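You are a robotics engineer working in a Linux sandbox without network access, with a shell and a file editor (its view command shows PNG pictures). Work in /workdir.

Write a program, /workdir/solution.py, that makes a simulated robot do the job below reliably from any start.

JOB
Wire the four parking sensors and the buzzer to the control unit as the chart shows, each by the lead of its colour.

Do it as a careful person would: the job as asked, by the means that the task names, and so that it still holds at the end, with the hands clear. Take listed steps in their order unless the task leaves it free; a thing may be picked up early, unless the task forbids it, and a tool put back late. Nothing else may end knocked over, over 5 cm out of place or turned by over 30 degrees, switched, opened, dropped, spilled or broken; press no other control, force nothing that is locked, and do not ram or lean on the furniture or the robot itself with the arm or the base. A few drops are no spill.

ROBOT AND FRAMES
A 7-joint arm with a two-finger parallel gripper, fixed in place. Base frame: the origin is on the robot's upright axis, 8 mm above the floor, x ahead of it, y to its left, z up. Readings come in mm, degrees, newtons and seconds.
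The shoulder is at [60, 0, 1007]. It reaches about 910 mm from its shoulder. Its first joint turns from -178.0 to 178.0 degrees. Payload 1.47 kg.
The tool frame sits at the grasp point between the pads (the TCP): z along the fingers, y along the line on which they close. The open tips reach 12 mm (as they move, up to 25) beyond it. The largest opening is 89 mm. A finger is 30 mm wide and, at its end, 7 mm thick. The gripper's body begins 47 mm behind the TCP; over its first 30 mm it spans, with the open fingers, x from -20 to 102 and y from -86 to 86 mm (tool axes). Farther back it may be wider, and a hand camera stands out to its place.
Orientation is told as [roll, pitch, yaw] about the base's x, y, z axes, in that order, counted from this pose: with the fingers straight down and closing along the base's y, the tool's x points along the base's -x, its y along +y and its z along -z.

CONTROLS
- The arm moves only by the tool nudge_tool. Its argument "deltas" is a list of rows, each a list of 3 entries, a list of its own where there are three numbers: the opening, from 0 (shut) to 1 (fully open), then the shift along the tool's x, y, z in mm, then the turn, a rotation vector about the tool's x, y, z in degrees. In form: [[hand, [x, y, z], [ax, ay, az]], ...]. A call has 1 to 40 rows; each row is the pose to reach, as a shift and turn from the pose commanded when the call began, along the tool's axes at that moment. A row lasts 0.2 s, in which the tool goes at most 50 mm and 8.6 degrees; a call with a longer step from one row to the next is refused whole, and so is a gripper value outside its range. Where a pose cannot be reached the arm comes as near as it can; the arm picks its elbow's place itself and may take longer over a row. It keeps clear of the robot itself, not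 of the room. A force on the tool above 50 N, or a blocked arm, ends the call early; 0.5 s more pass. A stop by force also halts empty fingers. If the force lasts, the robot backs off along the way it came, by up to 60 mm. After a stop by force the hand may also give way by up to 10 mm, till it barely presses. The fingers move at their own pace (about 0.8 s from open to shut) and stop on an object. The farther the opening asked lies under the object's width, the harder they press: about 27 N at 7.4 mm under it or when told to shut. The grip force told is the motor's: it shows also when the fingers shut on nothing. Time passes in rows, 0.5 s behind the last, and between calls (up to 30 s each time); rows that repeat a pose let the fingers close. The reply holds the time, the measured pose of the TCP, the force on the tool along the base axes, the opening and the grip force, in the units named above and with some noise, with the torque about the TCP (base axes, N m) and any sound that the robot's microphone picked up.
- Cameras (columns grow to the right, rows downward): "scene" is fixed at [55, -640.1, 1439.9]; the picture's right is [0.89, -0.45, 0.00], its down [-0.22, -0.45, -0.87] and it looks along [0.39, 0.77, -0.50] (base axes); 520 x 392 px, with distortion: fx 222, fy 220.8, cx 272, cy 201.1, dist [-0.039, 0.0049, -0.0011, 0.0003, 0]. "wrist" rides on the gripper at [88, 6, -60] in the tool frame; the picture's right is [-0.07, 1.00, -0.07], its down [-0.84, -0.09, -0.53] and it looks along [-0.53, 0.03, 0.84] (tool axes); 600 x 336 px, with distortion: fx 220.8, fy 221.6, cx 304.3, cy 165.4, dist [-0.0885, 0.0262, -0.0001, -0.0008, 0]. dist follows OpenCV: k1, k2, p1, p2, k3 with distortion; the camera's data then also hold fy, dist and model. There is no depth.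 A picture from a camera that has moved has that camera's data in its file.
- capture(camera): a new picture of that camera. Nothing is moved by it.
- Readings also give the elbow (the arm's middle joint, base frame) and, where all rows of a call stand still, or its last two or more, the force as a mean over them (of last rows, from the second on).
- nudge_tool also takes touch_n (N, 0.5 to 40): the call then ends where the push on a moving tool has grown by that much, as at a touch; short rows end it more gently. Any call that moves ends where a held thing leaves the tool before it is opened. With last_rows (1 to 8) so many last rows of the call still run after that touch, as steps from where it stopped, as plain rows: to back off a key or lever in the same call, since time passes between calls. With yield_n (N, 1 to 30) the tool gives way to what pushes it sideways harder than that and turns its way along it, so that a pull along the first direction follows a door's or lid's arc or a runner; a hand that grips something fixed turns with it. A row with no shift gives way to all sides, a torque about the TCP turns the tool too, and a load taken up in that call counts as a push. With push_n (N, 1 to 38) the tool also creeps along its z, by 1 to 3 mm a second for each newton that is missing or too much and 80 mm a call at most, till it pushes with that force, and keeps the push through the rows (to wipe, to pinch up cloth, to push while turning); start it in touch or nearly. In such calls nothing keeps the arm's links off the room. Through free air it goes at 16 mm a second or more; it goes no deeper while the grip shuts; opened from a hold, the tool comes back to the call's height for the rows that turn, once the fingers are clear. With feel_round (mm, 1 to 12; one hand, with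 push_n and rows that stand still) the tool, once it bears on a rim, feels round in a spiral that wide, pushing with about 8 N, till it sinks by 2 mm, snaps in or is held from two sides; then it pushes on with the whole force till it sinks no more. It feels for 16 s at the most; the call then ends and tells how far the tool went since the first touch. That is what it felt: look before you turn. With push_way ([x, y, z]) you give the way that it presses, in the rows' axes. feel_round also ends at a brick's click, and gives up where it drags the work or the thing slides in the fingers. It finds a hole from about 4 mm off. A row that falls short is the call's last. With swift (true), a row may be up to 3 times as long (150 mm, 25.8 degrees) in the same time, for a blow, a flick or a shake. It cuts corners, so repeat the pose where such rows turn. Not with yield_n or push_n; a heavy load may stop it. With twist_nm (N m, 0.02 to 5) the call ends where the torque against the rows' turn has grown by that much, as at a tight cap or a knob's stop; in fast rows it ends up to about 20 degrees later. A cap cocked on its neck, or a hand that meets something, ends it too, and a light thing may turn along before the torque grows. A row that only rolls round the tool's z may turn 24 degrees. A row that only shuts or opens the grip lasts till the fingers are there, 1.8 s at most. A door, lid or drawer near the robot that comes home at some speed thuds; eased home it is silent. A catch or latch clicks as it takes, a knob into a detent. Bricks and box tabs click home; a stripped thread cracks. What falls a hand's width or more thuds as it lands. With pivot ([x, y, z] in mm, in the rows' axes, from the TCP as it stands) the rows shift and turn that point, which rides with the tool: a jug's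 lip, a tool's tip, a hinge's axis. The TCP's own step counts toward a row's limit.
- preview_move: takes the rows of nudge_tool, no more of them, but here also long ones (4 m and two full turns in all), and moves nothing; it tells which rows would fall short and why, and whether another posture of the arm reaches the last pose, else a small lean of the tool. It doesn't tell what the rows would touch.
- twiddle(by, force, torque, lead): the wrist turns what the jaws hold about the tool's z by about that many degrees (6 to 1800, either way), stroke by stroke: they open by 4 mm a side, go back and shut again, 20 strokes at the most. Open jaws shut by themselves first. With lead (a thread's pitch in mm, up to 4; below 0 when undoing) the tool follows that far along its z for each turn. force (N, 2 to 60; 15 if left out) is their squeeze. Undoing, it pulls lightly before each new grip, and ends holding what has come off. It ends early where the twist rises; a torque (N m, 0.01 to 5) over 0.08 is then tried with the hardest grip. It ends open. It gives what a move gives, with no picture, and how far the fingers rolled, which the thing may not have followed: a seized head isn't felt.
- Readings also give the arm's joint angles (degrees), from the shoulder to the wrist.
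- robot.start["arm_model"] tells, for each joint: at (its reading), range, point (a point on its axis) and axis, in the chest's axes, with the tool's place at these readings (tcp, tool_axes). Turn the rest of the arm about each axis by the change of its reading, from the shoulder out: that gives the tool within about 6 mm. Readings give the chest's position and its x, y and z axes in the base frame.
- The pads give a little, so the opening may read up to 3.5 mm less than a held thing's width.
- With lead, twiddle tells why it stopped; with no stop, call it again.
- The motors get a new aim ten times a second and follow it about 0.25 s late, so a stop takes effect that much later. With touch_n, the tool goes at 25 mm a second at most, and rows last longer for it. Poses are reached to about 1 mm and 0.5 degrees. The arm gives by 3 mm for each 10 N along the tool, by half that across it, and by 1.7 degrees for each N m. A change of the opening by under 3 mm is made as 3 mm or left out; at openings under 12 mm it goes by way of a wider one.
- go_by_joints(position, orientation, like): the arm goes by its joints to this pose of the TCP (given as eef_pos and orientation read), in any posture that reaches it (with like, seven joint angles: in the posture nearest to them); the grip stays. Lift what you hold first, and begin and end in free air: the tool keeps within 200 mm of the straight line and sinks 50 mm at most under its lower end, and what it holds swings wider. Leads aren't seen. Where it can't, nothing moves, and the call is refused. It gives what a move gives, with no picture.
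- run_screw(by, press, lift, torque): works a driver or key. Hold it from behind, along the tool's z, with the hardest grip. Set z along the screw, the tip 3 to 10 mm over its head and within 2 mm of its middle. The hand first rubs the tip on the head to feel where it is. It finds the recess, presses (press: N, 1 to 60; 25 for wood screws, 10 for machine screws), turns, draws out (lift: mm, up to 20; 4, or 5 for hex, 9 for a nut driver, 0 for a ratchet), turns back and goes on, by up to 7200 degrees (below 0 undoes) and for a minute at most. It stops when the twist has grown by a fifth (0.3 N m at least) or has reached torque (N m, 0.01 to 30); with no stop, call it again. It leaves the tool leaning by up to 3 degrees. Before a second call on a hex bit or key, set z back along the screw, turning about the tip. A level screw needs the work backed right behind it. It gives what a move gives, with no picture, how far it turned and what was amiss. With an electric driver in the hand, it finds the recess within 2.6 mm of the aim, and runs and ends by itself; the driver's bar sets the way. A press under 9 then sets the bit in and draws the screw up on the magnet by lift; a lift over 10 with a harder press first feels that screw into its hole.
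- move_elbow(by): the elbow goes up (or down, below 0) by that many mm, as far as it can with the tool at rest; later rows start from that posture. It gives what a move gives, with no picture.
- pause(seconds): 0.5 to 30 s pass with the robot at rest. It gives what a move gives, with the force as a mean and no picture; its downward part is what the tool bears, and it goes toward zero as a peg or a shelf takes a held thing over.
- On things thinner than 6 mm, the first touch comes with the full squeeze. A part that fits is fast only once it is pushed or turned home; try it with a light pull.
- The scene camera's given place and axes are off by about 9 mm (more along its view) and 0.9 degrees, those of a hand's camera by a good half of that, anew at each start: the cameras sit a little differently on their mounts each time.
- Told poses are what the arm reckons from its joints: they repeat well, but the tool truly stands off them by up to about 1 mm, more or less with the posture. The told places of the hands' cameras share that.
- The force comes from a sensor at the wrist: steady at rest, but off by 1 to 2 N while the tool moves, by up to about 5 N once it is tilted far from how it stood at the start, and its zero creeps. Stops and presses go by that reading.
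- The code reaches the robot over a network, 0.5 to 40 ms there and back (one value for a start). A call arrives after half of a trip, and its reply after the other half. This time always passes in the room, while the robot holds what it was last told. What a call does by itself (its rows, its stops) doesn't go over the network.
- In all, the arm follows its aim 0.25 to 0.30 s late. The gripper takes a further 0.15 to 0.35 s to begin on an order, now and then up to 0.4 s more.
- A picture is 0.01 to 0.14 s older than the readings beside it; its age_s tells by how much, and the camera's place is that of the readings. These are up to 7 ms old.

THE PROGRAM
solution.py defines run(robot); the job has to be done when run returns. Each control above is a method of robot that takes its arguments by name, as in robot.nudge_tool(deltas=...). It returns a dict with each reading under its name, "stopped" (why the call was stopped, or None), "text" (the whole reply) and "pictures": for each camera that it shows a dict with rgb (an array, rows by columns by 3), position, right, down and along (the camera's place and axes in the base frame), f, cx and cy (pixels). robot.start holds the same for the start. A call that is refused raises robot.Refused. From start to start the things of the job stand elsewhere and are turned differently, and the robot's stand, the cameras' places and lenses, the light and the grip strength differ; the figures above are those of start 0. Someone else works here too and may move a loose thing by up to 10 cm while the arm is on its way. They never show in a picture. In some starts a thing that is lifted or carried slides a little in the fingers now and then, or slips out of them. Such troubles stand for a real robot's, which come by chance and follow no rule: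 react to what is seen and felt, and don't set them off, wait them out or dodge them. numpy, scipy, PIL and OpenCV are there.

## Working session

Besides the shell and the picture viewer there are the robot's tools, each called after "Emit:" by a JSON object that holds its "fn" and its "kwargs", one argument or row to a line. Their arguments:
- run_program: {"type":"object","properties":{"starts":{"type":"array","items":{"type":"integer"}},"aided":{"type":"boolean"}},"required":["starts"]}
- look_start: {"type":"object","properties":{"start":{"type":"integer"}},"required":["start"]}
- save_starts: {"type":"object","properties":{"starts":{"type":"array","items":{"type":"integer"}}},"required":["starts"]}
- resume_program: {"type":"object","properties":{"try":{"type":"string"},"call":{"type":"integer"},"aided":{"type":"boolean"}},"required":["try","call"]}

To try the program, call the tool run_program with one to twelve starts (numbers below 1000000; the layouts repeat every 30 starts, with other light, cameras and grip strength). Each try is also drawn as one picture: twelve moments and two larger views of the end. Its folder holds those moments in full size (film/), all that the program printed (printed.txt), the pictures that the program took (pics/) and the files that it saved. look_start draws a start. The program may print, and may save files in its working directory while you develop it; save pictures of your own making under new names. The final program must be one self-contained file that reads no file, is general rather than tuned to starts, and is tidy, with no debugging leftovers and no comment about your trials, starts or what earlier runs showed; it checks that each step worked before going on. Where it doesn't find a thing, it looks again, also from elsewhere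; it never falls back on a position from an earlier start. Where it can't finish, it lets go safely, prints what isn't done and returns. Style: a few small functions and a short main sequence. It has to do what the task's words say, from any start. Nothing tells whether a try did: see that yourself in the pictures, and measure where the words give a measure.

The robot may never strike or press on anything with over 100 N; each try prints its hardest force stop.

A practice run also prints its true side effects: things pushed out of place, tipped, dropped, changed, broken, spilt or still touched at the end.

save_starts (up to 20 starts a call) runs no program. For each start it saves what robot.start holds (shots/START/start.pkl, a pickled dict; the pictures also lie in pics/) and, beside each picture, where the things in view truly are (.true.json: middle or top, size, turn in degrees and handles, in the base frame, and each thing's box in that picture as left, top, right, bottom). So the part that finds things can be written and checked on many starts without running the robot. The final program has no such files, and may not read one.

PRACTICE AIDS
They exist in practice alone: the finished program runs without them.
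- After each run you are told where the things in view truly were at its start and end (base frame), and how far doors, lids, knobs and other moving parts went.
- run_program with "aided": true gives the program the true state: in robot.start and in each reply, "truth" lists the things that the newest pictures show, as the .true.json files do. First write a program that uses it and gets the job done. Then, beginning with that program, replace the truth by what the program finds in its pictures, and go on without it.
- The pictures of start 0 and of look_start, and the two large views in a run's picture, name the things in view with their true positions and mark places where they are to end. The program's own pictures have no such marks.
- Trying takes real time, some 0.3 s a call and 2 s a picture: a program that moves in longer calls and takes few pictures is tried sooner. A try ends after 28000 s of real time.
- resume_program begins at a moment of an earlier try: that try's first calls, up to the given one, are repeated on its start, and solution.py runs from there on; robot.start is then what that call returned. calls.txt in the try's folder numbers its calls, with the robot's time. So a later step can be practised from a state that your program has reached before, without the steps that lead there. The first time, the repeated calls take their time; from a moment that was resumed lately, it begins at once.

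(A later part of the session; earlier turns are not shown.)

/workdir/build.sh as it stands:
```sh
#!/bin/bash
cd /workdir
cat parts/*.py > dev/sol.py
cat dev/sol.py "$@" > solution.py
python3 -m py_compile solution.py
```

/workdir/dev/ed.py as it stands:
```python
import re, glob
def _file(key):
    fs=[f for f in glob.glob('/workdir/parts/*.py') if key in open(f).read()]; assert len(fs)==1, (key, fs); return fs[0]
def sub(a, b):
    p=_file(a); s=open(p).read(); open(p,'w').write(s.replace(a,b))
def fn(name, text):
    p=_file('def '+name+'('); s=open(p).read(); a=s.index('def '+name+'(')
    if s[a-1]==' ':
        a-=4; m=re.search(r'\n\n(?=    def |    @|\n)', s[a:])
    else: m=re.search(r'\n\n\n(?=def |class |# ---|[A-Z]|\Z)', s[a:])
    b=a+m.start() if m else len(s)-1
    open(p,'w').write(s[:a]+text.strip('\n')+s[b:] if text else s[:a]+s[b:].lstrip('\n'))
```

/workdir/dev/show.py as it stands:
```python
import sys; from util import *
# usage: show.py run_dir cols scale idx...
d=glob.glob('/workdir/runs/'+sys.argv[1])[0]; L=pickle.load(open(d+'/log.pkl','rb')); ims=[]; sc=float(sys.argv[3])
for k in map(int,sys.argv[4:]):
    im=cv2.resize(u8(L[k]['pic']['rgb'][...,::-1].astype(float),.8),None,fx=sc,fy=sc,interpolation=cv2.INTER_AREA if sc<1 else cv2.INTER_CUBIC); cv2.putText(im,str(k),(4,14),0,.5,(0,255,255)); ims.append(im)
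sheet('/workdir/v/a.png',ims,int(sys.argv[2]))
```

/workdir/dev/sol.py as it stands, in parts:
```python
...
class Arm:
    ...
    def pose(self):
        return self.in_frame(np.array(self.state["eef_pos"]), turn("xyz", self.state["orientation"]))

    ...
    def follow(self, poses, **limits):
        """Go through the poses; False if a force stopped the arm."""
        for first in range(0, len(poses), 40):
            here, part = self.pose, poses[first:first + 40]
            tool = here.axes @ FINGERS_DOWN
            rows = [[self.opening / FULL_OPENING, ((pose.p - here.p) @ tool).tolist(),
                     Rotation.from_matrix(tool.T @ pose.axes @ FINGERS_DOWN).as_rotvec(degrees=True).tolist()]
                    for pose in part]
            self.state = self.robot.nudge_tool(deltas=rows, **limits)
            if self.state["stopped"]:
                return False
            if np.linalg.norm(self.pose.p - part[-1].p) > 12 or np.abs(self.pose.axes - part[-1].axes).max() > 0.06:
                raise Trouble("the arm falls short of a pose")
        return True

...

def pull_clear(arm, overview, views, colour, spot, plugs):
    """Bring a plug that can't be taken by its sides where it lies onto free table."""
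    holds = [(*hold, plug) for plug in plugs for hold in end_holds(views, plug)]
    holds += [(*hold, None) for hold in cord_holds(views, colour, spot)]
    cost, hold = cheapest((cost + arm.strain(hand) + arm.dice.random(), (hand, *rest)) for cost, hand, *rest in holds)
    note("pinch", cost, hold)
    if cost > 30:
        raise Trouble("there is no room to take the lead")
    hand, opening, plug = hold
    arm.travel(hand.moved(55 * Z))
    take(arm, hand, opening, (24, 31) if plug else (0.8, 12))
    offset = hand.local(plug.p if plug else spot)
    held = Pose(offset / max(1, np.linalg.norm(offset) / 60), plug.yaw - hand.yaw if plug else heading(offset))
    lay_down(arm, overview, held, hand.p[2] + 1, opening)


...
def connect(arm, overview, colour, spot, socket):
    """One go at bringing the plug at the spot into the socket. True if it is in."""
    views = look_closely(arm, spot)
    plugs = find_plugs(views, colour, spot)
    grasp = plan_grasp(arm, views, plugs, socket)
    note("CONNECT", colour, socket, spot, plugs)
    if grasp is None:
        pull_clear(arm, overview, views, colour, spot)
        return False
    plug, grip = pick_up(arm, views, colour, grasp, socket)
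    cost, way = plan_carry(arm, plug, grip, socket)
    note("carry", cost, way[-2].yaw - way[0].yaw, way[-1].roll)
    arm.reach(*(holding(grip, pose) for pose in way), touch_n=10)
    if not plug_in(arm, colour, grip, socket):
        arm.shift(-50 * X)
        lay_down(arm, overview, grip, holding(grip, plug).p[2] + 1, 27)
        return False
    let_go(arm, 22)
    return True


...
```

```bash
cd /workdir && cat runs/015*/log.txt; sed -n '/^c48 /,/^c80 /p' runs/015*/moves.txt | cut -c1-150 | grep -v pause | sed -n '1,14p;22,30p'; cd dev; python3 show.py '015*' 2 1 13 14
```

```text
  69 #12 c47 CONNECT green sensor 3 [-20.0 -105.0 0.0] (<[-25.0 -106.0 7.5] [70.0 0.0 0.0]> <[-85.0 -106.0 7.5] [90.0 0.0 0.0]>)
  78 #13 c52 hover 0.76 [1.0 -1.0 0.0] -2
  78 #13 c52 grasp <[-84.0 -105.0 7.5] [88.0 0.0 0.0]> <[4.2 0.0 -22.9] [0.0 -12.0 0.0]> 27
  88 #13 c58 carry 2.02 -88.00 10
  99 #14 c61 in hand 0.46 [1.1 -0.0 3.1] -20.00 hole 0.95 [0.0 0.1 -0.0]
 103 #14 c63 push [-0.1 -0.1 0.0] [-1.1 -0.0 0.1] False
 104 #14 c64 push [-1.5 -0.2 -0.1] [1.0 -0.4 -0.2] False
 105 #14 c65 push [-5.5 -0.1 0.1] [2.4 -0.3 -0.8] False
 106 #14 c66 push [-12.6 1.2 2.9] [2.5 -0.2 -0.8] False
 107 #14 c67 push [-19.4 1.3 5.2] [2.5 -0.2 -0.7] False
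 108 #14 c68 push [-18.5 0.9 4.2] [5.4 0.3 0.0] False
 108 #14 c69 push [-14.9 0.6 1.8] [9.2 0.1 0.2] True
 109 #14 c70 push [-21.8 1.2 3.9] [9.8 0.2 0.1] True
 110 #14 c71 push [-26.9 1.0 4.5] [10.2 0.3 -0.3] True
 111 #14 c72 TROUBLE the arm falls short of a pose
 138 #18 c91 CONNECT green sensor 3 [9.0 -270.0 0.0] ()
c48 nudge 3 72 <[-59.9 -205.8 160.0] [-104.7 -42.2 1.4]> [-0.4 -0.3 1.4] 40.0 [  20   26   -1   99   47   67 -120]   
c49 go_by 0 77 <[-85.0 -114.8 160.2] [90.0 12.1 -0.1]> [0.1 -0.1 0.6] 40.0 [ 40  18  -1 104  15  59  82]   
c50 nudge 4 78 <[-85.3 -115.5 83.2] [90.1 12.1 -0.1]> [0.2 -0.3 0.6] 40.0 [ 39  24   0 108  17  49  79]   
c53 nudge 2 82 <[-84.7 -114.8 83.6] [90.1 11.9 0.1]> [-0.2 -0.5 0.6] 27.2 [ 39  25  -1 108  16  49  79]   
c54 nudge 3 84 <[-85.1 -114.3 46.7] [88.0 12.0 0.2]> [-0.1 -0.3 0.8] 27.2 [ 40  28   0 109  18  44  79]   
c55 nudge 2 85 <[-83.8 -113.3 47.1] [88.0 12.0 0.2]> [-0.1 -0.0 0.6] 27.2 [ 40  28   0 109  18  44  80]   
c56 nudge 2 86 <[-84.5 -114.0 47.6] [88.0 12.1 -0.6]> [-0.2 -0.2 0.6] 27.2 [ 39  28   0 110  18  43  79]   
c57 nudge 5 87 <[-84.1 -114.3 28.6] [88.0 12.0 0.2]> [-0.1 -0.2 0.9] 27.2 [ 39  30   0 109  18  42  79]   
c58 nudge 2 88 <[-84.1 -114.3 28.6] [88.0 12.0 0.2]> [0.1 0.1 0.7] 14.8 [ 39  30   0 109  18  42  79]   
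c59 nudge 23 99 <[-67.5 -248.4 65.9] [-0.1 12.0 10.1]> [0.0 -0.1 0.4] 15.1 [ 40  26 -14 112  32  37 145]   
c62 nudge 2 102 <[-36.3 -248.7 65.9] [-0.1 12.0 10.1]> [-0.1 -0.1 0.3] 15.1 [ 39  31 -14 104  31  39 147]   
c63 nudge 2 103 <[-33.4 -248.5 65.8] [-0.1 12.0 10.1]> [-0.1 -0.2 0.3] 15.1 [ 39  32 -14 103  31  40 147]   
c64 nudge 2 104 <[-31.2 -248.9 65.6] [-0.1 11.9 10.1]> [-1.6 -0.2 0.2] 15.1 [ 39  32 -14 102  31  40 147]   
c65 nudge 2 105 <[-29.7 -248.8 65.2] [-0.2 11.6 10.1]> [-5.5 -0.2 0.4] 15.1 [ 39  33 -14 102  31  41 148]   
c73 nudge 2 113 <[-21.9 -248.3 65.9] [-0.4 11.5 9.7]> [0.0 -0.1 0.4] 20.7 [ 39  34 -14 100  30  41 149]   
c74 nudge 3 115 <[-22.7 -254.0 110.6] [0.2 12.2 9.8]> [-0.1 -0.3 0.4] 21.3 [ 40  30 -16  99  28  46 150]   
c75 nudge 2 117 <[-22.7 -254.0 110.5] [0.2 12.2 9.8]> [-0.2 -0.2 0.4] 40.0 [ 40  30 -16  99  28  46 150]   
c76 nudge 2 118 <[-35.1 -253.3 109.9] [0.2 12.2 9.8]> [0.1 -0.2 0.3] 40.0 [ 40  28 -16 102  28  44 149]   
c77 go_by 0 121 <[-199.3 -20.2 348.9] [170.2 -22.1 0.1]> [0.3 -0.3 0.3] 40.0 [ 58 -20   2 122 -12  59  36]   
c80 go_by 0 126 <[-35.2 -281.4 149.9] [-90.2 -3.6 14.2]> [0.3 -0.1 0.5] 40.0 [  23   22    3  103    9   42 -110]   
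```

View /workdir/v/a.png

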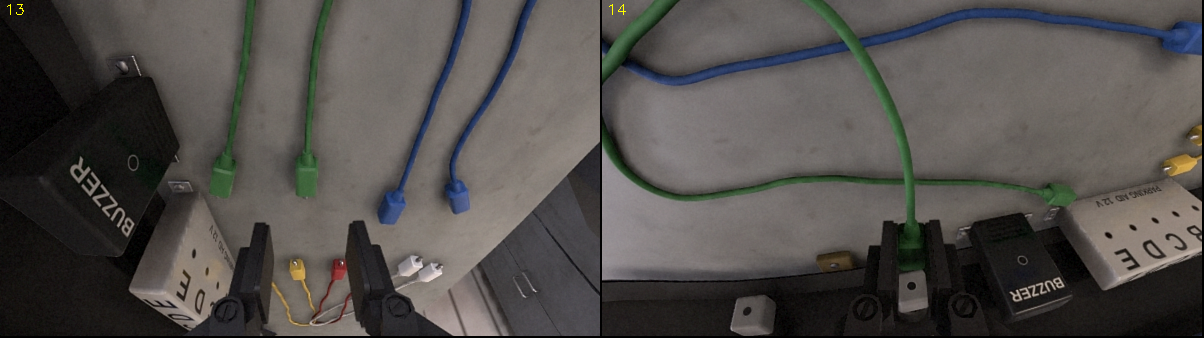

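```bash
cd /workdir/dev && python3 - <<'EOF'
from ed import *
sub("pull_clear(arm, overview, views, colour, spot)\n","pull_clear(arm, overview, views, colour, spot, plugs)\n")
sub("""if np.linalg.norm(self.pose.p - part[-1].p) > 12 or np.abs(self.pose.axes - part[-1].axes).max() > 0.06:""","""if np.linalg.norm(self.pose.p - part[-1].p) > 25 or np.abs(self.pose.axes - part[-1].axes).max() > 0.07:""")
EOF
cd .. && ./build.sh dev/h_log.py
```

```text
(no output)
```

Emit:
{"fn": "run_program", "kwargs": {
  "starts": [2,0,29],
  "aided": true
}}

```text
start 2: the program ran to its end; ended at 1113 s after 816 calls; force stops 0; side effects: none; picture: runs/016_start2/film.png
truly, at the start (base frame, mm): red lead middle [225.0, 604.0, 754.0]; red plug middle [294.0, 462.0, 757.0], turned 22.0 degrees; red plug middle [331.0, 481.0, 757.0], turned 79.0 degrees; yellow lead middle [274.0, 637.0, 752.0]; yellow plug middle [370.0, 510.0, 757.0], turned 49.0 degrees; yellow plug middle [400.0, 539.0, 757.0], turned 35.0 degrees; green lead middle [553.0, 259.0, 752.0]; green plug middle [459.0, 381.0, 757.0], turned -86.0 degrees; green plug middle [505.0, 418.0, 757.0], turned 119.0 degrees; blue lead middle [465.0, 230.0, 752.0]; blue plug middle [343.0, 324.0, 757.0], turned -74.0 degrees; blue plug middle [379.0, 368.0, 757.0], turned 25.0 degrees; white lead middle [199.0, 578.0, 753.0]; white plug middle [217.0, 424.0, 757.0], turned -154.0 degrees; white plug middle [261.0, 426.0, 757.0], turned -165.0 degrees
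truly, at the end (base frame, mm): red lead middle [250.0, 540.0, 767.0]; red plug middle [427.0, 533.0, 794.0], turned 138.0 degrees; red plug middle [275.0, 722.0, 794.0], turned -52.0 degrees; yellow lead middle [300.0, 550.0, 769.0]; yellow plug middle [350.0, 629.0, 794.0], turned -164.0 degrees; yellow plug middle [467.0, 483.0, 794.0], turned 131.0 degrees; green lead middle [498.0, 380.0, 766.0]; green plug middle [601.0, 317.0, 794.0], turned 127.0 degrees; green plug middle [407.0, 558.0, 794.0], turned 1.0 degrees; blue lead middle [526.0, 294.0, 772.0]; blue plug middle [488.0, 458.0, 794.0], turned -53.0 degrees; blue plug middle [676.0, 224.0, 794.0], turned 118.0 degrees; white lead middle [372.0, 362.0, 767.0]; white plug middle [544.0, 387.0, 794.0], turned 131.0 degrees; white plug middle [448.0, 508.0, 794.0], turned -64.0 degrees
missing set()
{'CONNECT': 14, 'HEARD': 9, 'pinch': 3, 'lay': 4} 1688 s 35 cpu

start 0: the program ran to its end; ended at 1498 s after 1142 calls; force stops 0; side effects: none; picture: runs/016_start0/film.png
truly, at the start (base frame, mm): red lead middle [485.0, 432.0, 734.0]; red plug middle [530.0, 276.0, 739.0], turned 125.0 degrees; red plug middle [566.0, 298.0, 739.0], turned 156.0 degrees; yellow lead middle [606.0, 330.0, 734.0]; yellow plug middle [540.0, 181.0, 739.0], turned 67.0 degrees; green lead middle [584.0, -155.0, 734.0]; green plug middle [547.0, 18.0, 739.0], turned -90.0 degrees; green plug middle [595.0, -31.0, 739.0], turned -135.0 degrees; blue lead middle [465.0, -96.0, 734.0]; blue plug middle [435.0, 34.0, 739.0], turned -39.0 degrees; blue plug middle [479.0, 76.0, 739.0], turned -60.0 degrees; white lead middle [533.0, 273.0, 737.0]; white plug middle [427.0, 160.0, 739.0], turned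 -149.0 degrees; white plug middle [458.0, 132.0, 739.0], turned 52.0 degrees
truly, at the end (base frame, mm): red lead middle [548.0, 309.0, 749.0]; red plug middle [663.0, 205.0, 776.0], turned -179.0 degrees; red plug middle [690.0, 446.0, 777.0], turned -96.0 degrees; yellow lead middle [584.0, 311.0, 749.0]; yellow plug middle [656.0, 142.0, 776.0], turned 161.0 degrees; yellow plug middle [677.0, 327.0, 776.0], turned 170.0 degrees; green lead middle [606.0, 146.0, 747.0]; green plug middle [632.0, -70.0, 777.0], turned 78.0 degrees; green plug middle [545.0, 304.0, 742.0], turned -29.0 degrees; blue lead middle [512.0, -13.0, 747.0]; blue plug middle [619.0, -189.0, 777.0], turned 79.0 degrees; blue plug middle [653.0, 110.0, 777.0], turned 52.0 degrees; white lead middle [580.0, 200.0, 759.0]; white plug middle [660.0, 173.0, 777.0], turned 28.0 degrees; white plug middle [642.0, 20.0, 777.0], turned 79.0 degrees
missing {'A'}
{'CONNECT': 24, 'HEARD': 12, 'pinch': 11, 'lay': 7, 'TROUBLE': 8} 2337 s 49 cpu

start 29: the program ran to its end; ended at 1343 s after 947 calls; force stops 0; side effects: none; picture: runs/016_start29/film.png
truly, at the start (base frame, mm): red lead middle [339.0, 500.0, 746.0]; red plug middle [273.0, 374.0, 751.0], turned -145.0 degrees; red plug middle [344.0, 341.0, 751.0], turned -99.0 degrees; yellow lead middle [330.0, 382.0, 745.0]; yellow plug middle [378.0, 230.0, 750.0], turned 43.0 degrees; yellow plug middle [416.0, 248.0, 750.0], turned 85.0 degrees; green lead middle [421.0, -16.0, 745.0]; green plug middle [418.0, 162.0, 750.0], turned 52.0 degrees; green plug middle [448.0, 112.0, 750.0], turned -140.0 degrees; blue lead middle [332.0, 20.0, 745.0]; blue plug middle [318.0, 199.0, 750.0], turned 120.0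 degrees; blue plug middle [358.0, 144.0, 750.0], turned -140.0 degrees; white lead middle [188.0, 393.0, 744.0]; white plug middle [264.0, 252.0, 750.0], turned -152.0 degrees; white plug middle [298.0, 277.0, 750.0], turned -147.0 degrees
truly, at the end (base frame, mm): red lead middle [281.0, 550.0, 752.0]; red plug middle [291.0, 369.0, 750.0], turned 117.0 degrees; red plug middle [455.0, 554.0, 788.0], turned -71.0 degrees; yellow lead middle [357.0, 344.0, 757.0]; yellow plug middle [489.0, 249.0, 787.0], turned -168.0 degrees; yellow plug middle [471.0, 435.0, 788.0], turned 100.0 degrees; green lead middle [436.0, 214.0, 768.0]; green plug middle [509.0, 37.0, 787.0], turned 89.0 degrees; green plug middle [480.0, 345.0, 787.0], turned 18.0 degrees; blue lead middle [408.0, 70.0, 762.0]; blue plug middle [492.0, 217.0, 788.0], turned -84.0 degrees; blue plug middle [521.0, -82.0, 787.0], turned 89.0 degrees; white lead middle [355.0, 199.0, 761.0]; white plug middle [446.0, 303.0, 755.0], turned 90.0 degrees; white plug middle [501.0, 127.0, 787.0], turned 99.0 degrees
missing {'C', 'sensor 1', 'B'}
{'CONNECT': 24, 'HEARD': 4, 'TROUBLE': 12, 'pinch': 14, 'lay': 5} 1918 s 44 cpu
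```

```bash
cd /workdir; wc -l parts/*.py; cat build.sh; cat dev/h_log.py
```

```text
   99 parts/00_head.py
   79 parts/10_view.py
  184 parts/20_arm.py
   49 parts/30_bumper.py
   86 parts/35_holes.py
   37 parts/40_chart.py
   68 parts/50_plugs.py
  109 parts/60_plan.py
  124 parts/70_act.py
   31 parts/80_main.py
  866 total
#!/bin/bash
cd /workdir
cat parts/*.py > dev/sol.py
cat dev/sol.py "$@" > solution.py
python3 -m py_compile solution.py

import pickle, traceback, time
_out = open('log.txt', 'w'); _log = []; _arm = None; _t0 = time.time(); _n = {}
def _f(a):
    if isinstance(a, Pose): return '<%s %s>' % (_f(a.p), _f(np.array(a[1:], float)))
    if isinstance(a, np.ndarray): return '[' + ' '.join('%.1f' % x for x in a.ravel()) + ']'
    if isinstance(a, (float, np.floating)): return '%.2f' % a
    if isinstance(a, (list, tuple)): return '(' + ' '.join(map(_f, a)) + ')'
    return str(a)
def note(*a):
    _n[a[0]] = _n.get(a[0], 0) + 1
    print('%4.0f #%d c%d' % (_arm.state['clock'], len(_log) - 1, _calls[0]), *map(_f, a), file=_out, flush=True)
    if _log: _log[-1]['notes'].append([tuple(x) if isinstance(x, Pose) else x if isinstance(x, (str, float, int, np.ndarray, np.floating)) else _f(x) for x in a])
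_calls = [0]
class _Spy:
    def __init__(s, r): s.r = r; s.start = r.start; s.Refused = r.Refused; s.truth = None; s.f = open('moves.txt', 'w')
    def __getattr__(s, k):
        def call(**kw):
            _calls[0] += 1
            r = getattr(s.r, k)(**kw)
            if k == 'capture': s.truth = r.get('truth')
            elif 'eef_pos' in r:
                print('c%d' % _calls[0], k[:5], len(kw.get('deltas', [])), '%.0f' % r['clock'], _f(_arm.in_frame(np.array(r['eef_pos']), turn('xyz', r['orientation']))), _f(np.array(r['wrist_force']) @ _arm.frame.axes), r['opening'], np.round(r['joint angles']).astype(int), r.get('heard', ''), (r['stopped'] or '')[:70], 'SHORT' * ('out of reach' in r['text']), file=s.f, flush=True)
                if r.get('heard') not in (None, 'snap'): note('HEARD', r['heard'])
            return r
        return call
_init, _look, _run = Arm.__init__, Arm.look, run
def _init2(s, robot):
    global _arm
    _arm = s; _init(s, robot)
def _look2(s):
    v = _look(s)
    _log.append(dict(pic=v.picture, truth=s.robot.truth, cal=(s.frame.p, s.frame.yaw, s.mount), state={k: x for k, x in s.state.items() if k not in ('truth', 'pictures')}, notes=[], call=_calls[0]))
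    return v
Arm.__init__, Arm.look = _init2, _look2
def run(robot):
    try: _run(_Spy(robot))
    except Exception: print(traceback.format_exc()[-900:])
    pickle.dump(_log, open('log.pkl', 'wb'))
    print({k: v for k, v in _n.items() if k.isupper() or k in ('pinch', 'lay')}, round(time.time() - _t0), 's', round(time.process_time()), 'cpu')
```

```bash
cd /workdir; cat parts/00_head.py parts/10_view.py parts/20_arm.py
```

```text
"""Wire the four parking sensors and the buzzer to the control unit as the chart shows.

Lengths are in mm, angles in degrees, forces in N. Once the bumper is found, all places are in
its frame: the origin lies on the table under socket C, x points into the sockets, z up.
"""
import itertools
from functools import cached_property
from typing import NamedTuple

import cv2
import numpy as np
from scipy import ndimage
from scipy.optimize import least_squares, linear_sum_assignment
from scipy.spatial.transform import Rotation

# The bumper: nominal places of its sockets along the row. They are measured before use.
SOCKET_Y = {"sensor 1": 275, "sensor 2": 155, "A": 64, "B": 32, "C": 0, "D": -32, "E": -64,
            "buzzer": -155, "sensor 3": -245, "sensor 4": -365}
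SOCKET_Z = 45.0
BENCH_HEIGHT = 740.0

# The coloured leads: hue, and the saturation at their edges. The fifth lead is white.
TINTS = {"red": (-1, 0.46), "yellow": (46, 0.50), "green": (123, 0.26), "blue": (-137, 0.39)}

# A plug, from the middle of its body: half its length and width, and the tip of its pin.
BODY, HALF_PLUG, PIN = 14.0, 7.5, 23.0

# The hand, in tool axes.
TIP = 25.0
FULL_OPENING, RESTING, PINCH = 89.0, 40.0, 13.0
CARRY_HEIGHT = 70.0

# The arm's links.
UPPER_ARM, UPPER_ARM_SLANT = 297.7, np.radians(10.16)
FOREARM, FOREARM_SLANT = 351.2, np.radians(12.75)
WRIST_OFFSET, HAND_LENGTH = 76.0, 246.7

X, Y, Z = np.eye(3)
FINGERS_DOWN = np.diag([-1.0, 1.0, -1.0])


class Trouble(Exception):
    """A step did not work."""


# ---------------------------------------------------------------- geometry

def turn(order, angles):
    return Rotation.from_euler(order, angles, degrees=True).as_matrix()


def wrap(angle):
    return (angle + 180.0) % 360.0 - 180.0


def heading(vector):
    return np.degrees(np.arctan2(vector[..., 1], vector[..., 0]))


def grid(xs, ys, zs):
    """All points with these coordinates; a coordinate given as one number adds no dimension."""
    points = np.stack(np.meshgrid(xs, ys, zs, indexing="ij"), -1).astype(float)
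    return points.reshape([len(c) for c in (xs, ys, zs) if np.ndim(c)] + [3])


def cloud(xs, ys, zs):
    return grid(xs, ys, zs).reshape(-1, 3)


def cheapest(options):
    """The (cost, choice) of least cost."""
    return min(options, key=lambda option: option[0], default=(np.inf, None))


class Pose(NamedTuple):
    """A place and a facing direction (yaw), raised by tilt and then rolled about the level facing."""
    p: np.ndarray
    yaw: float
    tilt: float = 0.0
    roll: float = 0.0

    @property
    def axes(self):
        return turn("yxz", [-self.tilt, self.roll, self.yaw])

    def at(self, local):
        return self.p + np.asarray(local, float) @ self.axes.T

    def local(self, points):
        return (points - self.p) @ self.axes

    def moved(self, shift):
        return self._replace(p=self.p + shift)

    def placing(self, local, point):
        """The same orientation, moved so that the local point lies at the given point."""
        return self.moved(point - self.at(local))


BASE = Pose(np.zeros(3), 0.0)
TABLE = grid(range(-340, 10), range(-450, 380), 0)
EASEL = Pose(np.array([180.0, -68.0, 331.0]), 0.0, -18.0)


# ---------------------------------------------------------------- pictures

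def tint_masks(rgb):
    """For each lead colour, how much each pixel has it (0 to 1). The background of rgb is about 1."""
    hue = heading(rgb @ np.array([[1, 0], [-0.5, 0.866], [-0.5, -0.866]]))
    saturation = np.ptp(rgb, axis=-1) / np.maximum(rgb.max(axis=-1), 0.5)
    return {colour: (0.75 * saturation / edge - 0.25).clip(0, 1) * ((28 - abs(wrap(hue - own))) / 10).clip(0, 1)
            for colour, (own, edge) in TINTS.items()}


class View:
    """A picture of the hand camera, placed in a frame and corrected for the error of its mount."""

    def __init__(self, picture, frame, mount, fingers=()):
        self.picture = picture
        self.fingers = fingers
        axes = frame.axes.T @ np.array([picture[k] for k in ("right", "down", "along")], float).T
        self.p = frame.local(np.array(picture["position"], float)) + axes @ mount[:3]
        self.axes = axes @ turn("xyz", mount[3:])

    @cached_property
    def grey(self):
        return self.picture["rgb"].mean(axis=2, dtype=np.float32)

    @cached_property
    def masks(self):
        """For each lead, and for any of them, how surely a pixel shows it."""
        rgb = cv2.GaussianBlur(self.picture["rgb"].astype(np.float32), (0, 0), 0.6)
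        table = self.colours(cloud(range(-320, -10, 10), range(-450, 451, 10), 0))
        table = np.median(table[table.sum(axis=1) > 0.5 * np.nanpercentile(table.sum(axis=1), 80)], axis=0)
        masks = tint_masks(rgb / table)
        sheen = (cv2.medianBlur(self.grey.astype(np.uint8), 71) / table.mean()).clip(0.85, 1.45)
        masks["white"] = (2 * (rgb / table).min(axis=2) / sheen - 2.3).clip(0, 1)
        masks["any"] = sum(masks.values()).clip(0, 1)
        return masks

    @cached_property
    def hidden(self):
        """Not a number where the fingers are in the way, zero elsewhere."""
        image = np.zeros_like(self.grey)
        for corners in self.fingers:
            cv2.fillConvexPoly(image, cv2.convexHull(self.project(corners, cull=False).astype(np.int32)), np.nan)
        return image

    def project(self, points, cull=True):
        """Columns and rows of the points. Culled points that are not in view lie far outside."""
        q = (points - self.p) @ self.axes
        depth = np.maximum(q[..., 2], 1.0)
        x, y = q[..., 0] / depth, q[..., 1] / depth
        k1, k2, p1, p2, k3 = self.picture["dist"]
        r2 = np.minimum(x * x + y * y, 3.5)
        gain = 1 + r2 * (k1 + r2 * (k2 + r2 * k3))
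        u = x * gain + 2 * p1 * x * y + p2 * (r2 + 2 * x * x)
        v = y * gain + 2 * p2 * x * y + p1 * (r2 + 2 * y * y)
        pixels = np.stack([u * self.picture["f"] + self.picture["cx"],
                           v * self.picture["fy"] + self.picture["cy"]], -1)
        return np.where((cull & ((q[..., 2] < 1) | (r2 == 3.5)))[..., None], -1000.0, pixels)

    def sample(self, image, points):
        """What a one-channel image of this view holds at the points; not a number outside it."""
        pixels = self.project(points)
        return ndimage.map_coordinates(image, [pixels[..., 1], pixels[..., 0]], order=1, cval=np.nan)

    def colours(self, points):
        rgb = self.picture["rgb"].astype(np.float32)
        return np.stack([self.sample(rgb[..., channel], points) for channel in range(3)], -1)


def presence(views, colour, points):
    """How surely the points have that colour in all views that see them. Most of the views must."""
    seen = np.array([view.sample(view.masks[colour] + view.hidden, points) for view in views])
    return np.where(np.isfinite(seen).mean(axis=0) >= 0.5, np.fmin.reduce(seen), 0)


# ---------------------------------------------------------------- the arm

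def over(value, limit):
    return np.maximum(value - limit, 0.0)


def corner(a, b, opposite):
    """The angle (radians) between the sides a and b of a triangle."""
    return np.arccos(np.clip((a * a + b * b - opposite ** 2) / (2 * a * b), -1, 1))


def between(start, goal, step):
    """Poses from start to goal, no farther apart than a row may go."""
    swing = wrap(np.subtract(goal[1:], start[1:]))
    count = int(max(np.linalg.norm(goal.p - start.p) / step, np.abs(swing).sum() / 7.5)) + 1
    return [Pose(start.p + (goal.p - start.p) * part, *(start[1:] + swing * part))
            for part in np.arange(1, count + 1) / count]


class Arm:
    """The robot. A hand pose faces away from the hand camera, with the fingers along its -z."""

    def __init__(self, robot):
        self.robot = robot
        self.state = robot.start
        self.frame = BASE
        self.mount = np.zeros(6)
        self.opening = FULL_OPENING
        self.dice = np.random.default_rng(0)
        self.camera = self.pose.local(np.array(robot.start["pictures"]["wrist"]["position"]))

    def in_frame(self, p, axes):
        pitch, roll, yaw = Rotation.from_matrix(self.frame.axes.T @ axes).as_euler("yxz", degrees=True)
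        return Pose(self.frame.local(p), yaw, -pitch, roll)

    @property
    def pose(self):
        return self.in_frame(np.array(self.state["eef_pos"]), turn("xyz", self.state["orientation"]))

    @property
    def force(self):
        return np.array(self.state.get("mean force", self.state["wrist_force"])) @ self.frame.axes

    @property
    def shoulder(self):
        start = self.robot.start
        return self.frame.local(np.add(start["chest position"], start["arm_model"]["point"][0]))

    def posture(self, pose):
        """The joint angles for this pose with the elbow upright, and the wrist's distance from the shoulder."""
        axes = pose.axes
        up = axes[:, 2]
        side = flange = pose.p + HAND_LENGTH * up - self.shoulder
        for _ in range(6):
            wrist = flange - WRIST_OFFSET * side / np.linalg.norm(side)
            stretch = np.linalg.norm(wrist)
            rise = np.arcsin(wrist[2] / stretch)
            dip = corner(FOREARM, stretch, UPPER_ARM) + FOREARM_SLANT - rise
            ahead = wrist[:2] / np.linalg.norm(wrist[:2])
            forearm = np.r_[ahead * np.cos(dip), -np.sin(dip)]
            side = forearm - (forearm @ up) * up
        lean = np.pi / 2 - rise - corner(UPPER_ARM, stretch, FOREARM) - UPPER_ARM_SLANT
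        level, hinge = np.array([-ahead[1], ahead[0], 0]), np.cross(up, forearm)
        twist = np.arctan2(np.cross(level, hinge) @ forearm, level @ hinge)
        middle = np.degrees([lean, 0, dip + np.pi / 2 - lean, twist, np.arccos(-forearm @ up)])
        return np.r_[wrap(heading(wrist) + self.frame.yaw), middle, heading(-side @ axes)], stretch

    def pose_at(self, joints):
        model = self.robot.start["arm_model"]
        p, axes = np.array(model["tcp"], float), np.array(model["tool_axes"], float).T @ FINGERS_DOWN
        for k in reversed(range(7)):
            axis = np.array(model["axis"][k]) / np.linalg.norm(model["axis"][k])
            swing = Rotation.from_rotvec(axis * (joints[k] - model["at"][k]), degrees=True).as_matrix()
            p, axes = model["point"][k] + swing @ (p - model["point"][k]), swing @ axes
        return self.in_frame(p + self.robot.start["chest position"], axes)

    def strain(self, pose):
        """Zero for an easy pose; about 10 at a joint's end or where the wrist is straight."""
        joints, stretch = self.posture(pose)
        twist, bend, spin = np.abs(joints[4:])
        return sum(np.square([over(stretch, 590) / 16, over(280, stretch) / 20, over(twist, 70) / 15,
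                              over(24, bend) / 6, over(spin, 152) / 7]))

    def follow(self, poses, **limits):
        """Go through the poses; False if a force stopped the arm."""
        for first in range(0, len(poses), 40):
            here, part = self.pose, poses[first:first + 40]
            tool = here.axes @ FINGERS_DOWN
            rows = [[self.opening / FULL_OPENING, ((pose.p - here.p) @ tool).tolist(),
                     Rotation.from_matrix(tool.T @ pose.axes @ FINGERS_DOWN).as_rotvec(degrees=True).tolist()]
                    for pose in part]
            self.state = self.robot.nudge_tool(deltas=rows, **limits)
            if self.state["stopped"]:
                return False
            if np.linalg.norm(self.pose.p - part[-1].p) > 25 or np.abs(self.pose.axes - part[-1].axes).max() > 0.07:
                raise Trouble("the arm falls short of a pose")
        return True

    def move(self, *goals, step=36.0, **limits):
        """Go in straight lines through the goals; False if a force stopped the arm."""
        poses = [pose for a, b in itertools.pairwise([self.pose, *goals]) for pose in between(a, b, step)]
        return self.follow(poses + poses[-1:], **limits)

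    def reach(self, *goals, **limits):
        if not self.move(*goals, **limits):
            raise Trouble(self.state["stopped"])

    def shift(self, way, **limits):
        return self.move(self.pose.moved(way), **limits)

    def settle(self, goal):
        for _ in range(3):
            if np.linalg.norm(self.pose.p - goal.p) > 0.6:
                self.reach(goal, touch_n=6)

    def grip(self, opening):
        """Drive the fingers to this opening; gives the opening they came to."""
        self.opening = opening
        self.follow([self.pose] * 2)
        return self.state["opening"]

    def travel(self, goal):
        """Take the empty hand to a pose: up, across by the joints where that way is clear, and down."""
        for height in range(110, 500, 50):
            start, end = (pose.moved(over(height, pose.p[2]) * Z - over(pose.p[0], 20 - height / 2) * X)
                          for pose in (self.pose, goal))
            if np.linalg.norm(start.p - self.pose.p) > 5:
                self.reach(start)
            joints = self.posture(end)[0].clip(-172, 172)
            way = [self.pose_at(q) for q in np.linspace(self.state["joint angles"], joints, 25)]
            if all(intrusion(pose, self.opening, floor=55) == 0 for pose in way):
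                break
        orientation = Rotation.from_matrix(self.frame.axes @ end.axes).as_euler("xyz", degrees=True)
        try:
            self.state = self.robot.go_by_joints(position=self.frame.at(end.p).tolist(),
                                                 orientation=orientation.tolist(), like=joints.tolist())
        except self.robot.Refused:
            self.move(*way)
        if self.state["stopped"]:
            raise Trouble(self.state["stopped"])
        if np.linalg.norm(end.p - goal.p) > 1:
            self.reach(goal)

    def look(self):
        self.robot.pause(seconds=0.5)
        picture = self.robot.capture(camera="wrist")["pictures"]["wrist"]
        return View(picture, self.frame, self.mount, finger_corners(self.pose, self.state["opening"]))

    def look_at(self, target, eye, yaws=range(0, 360, 15)):
        """Take a picture of the target with the camera at eye, in the easiest pose for it."""
        way = np.subtract(target, eye) / np.linalg.norm(np.subtract(target, eye))
        options = []
        for yaw, slant in itertools.product(yaws, (14, 22, 30)):
            ahead, left, up = way @ turn("z", yaw)
            pose = Pose(np.zeros(3), yaw, np.degrees(np.arcsin(ahead)) - slant, np.degrees(np.arctan2(left, -up)))
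            pose = pose.placing(self.camera, eye)
            spin = abs(self.posture(pose)[0][6] - self.state["joint angles"][6])
            options.append((self.strain(pose) + intrusion(pose, self.opening, floor=70) + spin / 150
                            + abs(slant - 22) / 16 + np.hypot(pose.roll, pose.tilt) / 40, pose))
        self.travel(cheapest(options)[1])
        return self.look()


def finger_corners(pose, opening):
    """For each finger, points that enclose it."""
    side = opening / 2
    corners = np.vstack([cloud([-17, 17], [side - 2, side + 11], -TIP - 2),
                         cloud([-19, 19], [side - 2, side + 50], 47)])
    return [pose.at(corners * [1, sign, 1]) for sign in (-1, 1)]


def intrusion(pose, opening, floor=0.0):
    """How far the hand at this pose reaches into the room kept for table, bumper and chart."""
    profile = zip((-TIP, -6, 18, 26, 30, 34, 38, 41, 56), np.add((8, 12, 19, 26, 33, 40, 47, 52, 52), opening / 2))
    points = pose.at(np.vstack([
        *(cloud([-15, 15], [-side, side], height) for height, side in profile), cloud([-25, 25], [-60, 60], 85),
        cloud([-108, -75], [-18, 18], [44, 80]), cloud(60, [-25, 25], [82, 130]),
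        cloud([-45, 45], [-45, 45], [130, 200, 280])]))
    x, y, z = points.T
    limit = np.interp(z, [136, 140, 450], [16, 40, 110]) - 0.4 * over(abs(y + 45), 350)
    sockets = z < np.where(abs(y + 48) < 165, 84, 62)
    return max(over(x, np.where(sockets, np.minimum(limit, -2), limit)).max(), over(floor, z).max())
```

```bash
cd /workdir; cat parts/50_plugs.py parts/60_plan.py
```

```text
# ---------------------------------------------------------------- finding plugs

def look_down(arm, y):
    return arm.look_at([-140, y, 0], [-140, y, 440], (170, 180, 190))


def look_closely(arm, spot):
    """Three pictures of a spot on the table from round about."""
    above = np.array([min(spot[0], -70), spot[1], 215])
    return [arm.look_at(spot, above + [x, y, 0]) for x, y in ((25, 75), (-85, 0), (25, -75))]


def thick_spot(view, colour, plugged):
    """How much the lead's thickest loose part looks like a plug, and its place. Those by the bumper go first."""
    thickness = cv2.GaussianBlur(presence([view], colour, TABLE + 10 * Z), (0, 0), 6).clip(0, 0.7)
    for name in plugged:
        plug = socket_place(name) - BODY * X
        behind = plug + (plug - view.p) * (SOCKET_Z - 10) / (view.p[2] - SOCKET_Z)
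        thickness[np.linalg.norm(TABLE - behind, axis=-1) < 27] = 0
    best = np.unravel_index((thickness + TABLE[..., 0] / 4000).argmax(), thickness.shape)
    return thickness[best], TABLE[best]


def plug_pattern(yaw):
    """Weights for the maps at the heights of the body's top and of the boot; a plug adds up to 1."""
    x, y, _ = np.moveaxis(grid(range(-30, 31), range(-30, 31), 0) @ turn("z", yaw), -1, 0)
    beyond = np.maximum(abs(x) - BODY, abs(y) - HALF_PLUG)
    body, boot = beyond < -0.5, (abs(x + BODY + 7) < 7) & (abs(y) < 2.2)
    rim = (abs(beyond - 2.5) < 1.7) & ((x > 0) | (abs(y) > 5))
    return 0.7 * body / body.sum() - 0.45 * rim / rim.sum(), 0.3 * boot / boot.sum()


def find_plugs(views, colour, spot):
    """Up to two plugs of this colour that lie on the table near the spot."""
    area = spot + grid(range(-105, 106), range(-105, 106), 0)
    maps = [presence(views, colour, area + height * Z) for height in (14.5, 8.5)]
    thick = (cv2.GaussianBlur(maps[0], (0, 0), 4) > 0.45) & (np.abs(area - spot).max(axis=-1) < 75)
    thick &= area[..., 0] < -12
    windows = np.lib.stride_tricks.sliding_window_view(np.dstack(maps), (61, 61), (0, 1))[thick[30:-30, 30:-30]]
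    yaws = np.arange(-180, 180, 5)
    scores = np.tensordot(windows, np.float32([plug_pattern(yaw) for yaw in yaws]), [[1, 2, 3]] * 2)
    plugs = []
    while len(plugs) < 2 and scores.max(initial=0) > 0.55:
        place, yaw = np.unravel_index(scores.argmax(), scores.shape)
        plugs.append(Pose(area[thick][place] + HALF_PLUG * Z, yaws[yaw]))
        scores[(np.abs(plugs[-1].local(area[thick])[:, :2]) < [BODY + 7, 13]).all(axis=1)] = 0
    return plugs


def plug_edges():
    """Pairs of points just inside and outside a plug's outline, as it is seen from behind and above."""
    sides = cloud(range(-11, 12, 4), [-HALF_PLUG, HALF_PLUG], HALF_PLUG - 1)
    front = cloud(BODY, [-5.5, -4.5, -3.5, 3.5, 4.5, 5.5], HALF_PLUG)
    back = cloud(-BODY, [-6, -5.5, 5.5, 6], -HALF_PLUG)
    outward = 1.2 * np.vstack([np.sign(sides) * Y, 0.8 * np.sign(np.vstack([front, back])) * (X + Z)])
    return np.vstack([sides, front, back]) + np.array([-outward, outward])


def fit_plug(view, colour, guesses, shifts):
    """Of the guesses, each shifted along its own axes, the one whose outline shows best, and how well."""
    fits = []
    for guess in guesses:
        inside, outside = view.sample(view.masks[colour], guess.at(plug_edges()[:, None] + shifts[:, None]))
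        contrast = np.nan_to_num(inside - outside).mean(axis=1)
        fits.append((contrast.max(), guess._replace(p=guess.at(shifts[contrast.argmax()]))))
    return max(fits, key=lambda fit: fit[0])


# ---------------------------------------------------------------- planning

def holding(grip, plug):
    """The hand's pose for this pose of the plug. The grip is the plug's pose in the hand."""
    return plug._replace(tilt=plug.tilt - grip.tilt).placing(grip.p, plug.p)


def grip_for(tilt, gap):
    """The grip on a lying plug with the fingertips just behind its face and this far over the table."""
    front, rear = Pose(np.zeros(3), 0.0, tilt).at([[15, 0, -TIP], [-15, 0, -TIP]])
    middle = np.array([front[0] + 3 - BODY, 0, rear[2] - gap + HALF_PLUG])
    return Pose(Pose(np.zeros(3), 0.0, tilt).local(middle), 0.0, -tilt)


def clutter(views, hand, opening, thing, width):
    """How much of the leads lies where the fingers come down, apart from the thing that they are to take."""
    side = opening / 2
    points = hand.at(np.vstack([
        cloud(range(-16, 17, 2), np.linspace(-side - 8, side + 8, 25), np.array([1, 4, 8, 12]) - TIP),
        cloud(range(-16, 17, 2), np.linspace(-side - 12, side + 12, 25), [-5, 5, 15])]))
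    points = points[abs(thing.local(points)[:, 1]) > width / 2 + 3.5]
    return over(presence(views, "any", points), 0.4).sum() + 2 * intrusion(hand, opening)


def way_cost(arm, way):
    """What it costs to take a held thing along these hand poses."""
    spins = [arm.posture(pose)[0][6] for pose in way]
    return (max(arm.strain(pose) + intrusion(pose, 2 * HALF_PLUG) for pose in way)
            + 100 * (np.abs(np.diff(spins)) > 180).any())


def plan_carry(arm, plug, grip, socket):
    """The cost and the plug's poses from the table to the socket. The wrist may have to turn the long way."""
    options, goal, short = [], socket_place(socket), wrap(-plug.yaw)
    for swing, roll in itertools.product((short, short - np.copysign(360, short)), range(-20, 21, 10)):
        lane = -135 if abs(swing) > 100 else -80
        start, end = [min(plug.p[0], lane), plug.p[1], CARRY_HEIGHT], [lane, goal[1], CARRY_HEIGHT]
        count = int(abs(swing) / 20) + 3
        way = [plug.moved((CARRY_HEIGHT - plug.p[2]) * Z)]
        way += [Pose(row[:3], row[3], 0.0, row[4])
                for row in np.linspace([*start, plug.yaw, 0], [*end, plug.yaw + swing, roll], count)]
        way += [Pose(goal - gap * X, 0.0, 0.0, roll) for gap in (PIN + 35, BODY)]
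        cost = way_cost(arm, [holding(grip, pose) for pose in way])
        options.append((cost + abs(swing) / 60 + (roll / 15) ** 2, way[:-1]))
    return cheapest(options)


def plan_grasp(arm, views, plugs, socket):
    """The best (plug, grip, opening), or None if the hand has no room at any of the plugs."""
    options = []
    for plug, tilt in itertools.product(plugs, (6, 12, 18, 24)):
        carry = plan_carry(arm, plug, grip_for(tilt, 1.5), socket)[0]
        for gap, opening in itertools.product((1.5, 4.0), (27, 21)):
            grip = grip_for(tilt, gap)
            hand = holding(grip, plug)
            hindrance = clutter(views, hand, opening, plug, 2 * HALF_PLUG)
            if hindrance < 2 and arm.strain(hand) < 9 and gap + tilt / 2 < 14:
                cost = 3 * hindrance + arm.strain(hand) + carry + abs(tilt - 13) / 8 + gap / 2 - opening / 12
                options.append((cost, (plug, grip, opening)))
    cost, grasp = cheapest(options)
    return grasp if cost < 50 else None


def end_holds(views, plug):
    """Ways (cost, hand, opening) to take a plug crosswise, by its end faces above the pin."""
    for side, tilt, along in itertools.product((-90, 90), (0, 12, 22), (-9, 0, 9)):
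        hand = Pose(plug.p, plug.yaw + side, tilt).placing([along, 0, -TIP], plug.p + 3 * Z)
        yield 6 * clutter(views, hand, 42, plug, 2 * HALF_PLUG) + tilt / 20 + abs(along) / 9, hand, 42


def cord_holds(views, colour, spot):
    """Ways (cost, hand, opening) to take a lead by its cord. The farther along it from the spot, the dearer."""
    area = spot + grid(range(-160, 161), range(-160, 161), 0)
    cord = np.max([presence(views, colour, area + height * Z) for height in (2.5, 6)], axis=0)
    ridge = cv2.GaussianBlur(cord, (0, 0), 1.5)
    distance = np.float32(6 * np.linalg.norm(area - spot, axis=-1))
    for _ in range(300):
        distance = np.minimum(distance, cv2.erode(distance, None) + np.float32(6 - 5 * (ridge > 0.2)))
    yaws = np.arange(0, 180, 10)
    lines = np.array([cloud(range(-14, 15, 4), 0, 0) @ turn("z", yaw).T for yaw in yaws])[..., :2]
    for cell in np.argwhere((ridge > 0.3) & (ridge > 0.9 * ndimage.maximum_filter(ridge, 5)))[::6]:
        along = ndimage.map_coordinates(cord, (cell + lines).T, order=1).mean(axis=0)
        for yaw in yaws[along.argmax()] + np.array([0, 180]):
            hand = Pose(area[tuple(cell)] + (TIP + 0.5) * Z, yaw)
            yield (6 * clutter(views, hand, PINCH, hand, 4) + 40 * over(0.5, along.max())
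                   + 2 + distance[tuple(cell)] / 25, hand, PINCH)


def plan_lay_down(arm, overview, held):
    """A way for the hand that brings the plug, with this pose in the hand, over free table."""
    crowd = cv2.GaussianBlur(presence([overview], "any", TABLE + 5 * Z), (0, 0), 9)
    start = arm.pose.moved(over(CARRY_HEIGHT, arm.pose.p[2]) * Z)
    places = cloud(range(-280, -45, 10), range(-330, 241, 10), HALF_PLUG)
    room = np.vstack([cloud([-10, 12], [-14, 0, 14], 0), cloud([-35, -55, -75, -95], 0, 0)])
    options = []
    for swing in range(-60, 61, 20):
        yaw = start.yaw + held.yaw + swing
        busy = ndimage.map_coordinates(crowd, (places[:, None] + room @ turn("z", yaw).T - TABLE[0, 0]).T[:2], order=1)
        costs = (8 * busy[:6].sum(axis=0) + 8 * np.square(busy[6:]).sum(axis=0) + (swing / 40) ** 2
                 + abs(np.linalg.norm((places - start.at(held.p))[:, :2], axis=1) - 40) / 30)
        for pick in costs.argsort()[:15]:
            end = Pose(places[pick], start.yaw + swing, start.tilt).placing(held.p, places[pick])
            end = end.moved((start.p[2] - end.p[2]) * Z)
            later = holding(grip_for(12, 1.5), Pose(places[pick], yaw))
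            options.append((costs[pick] + way_cost(arm, between(start, end, 60)) + intrusion(end, 42)
                            + arm.strain(later) + intrusion(later, 45), (start, end)))
    return cheapest(options)[1]
```

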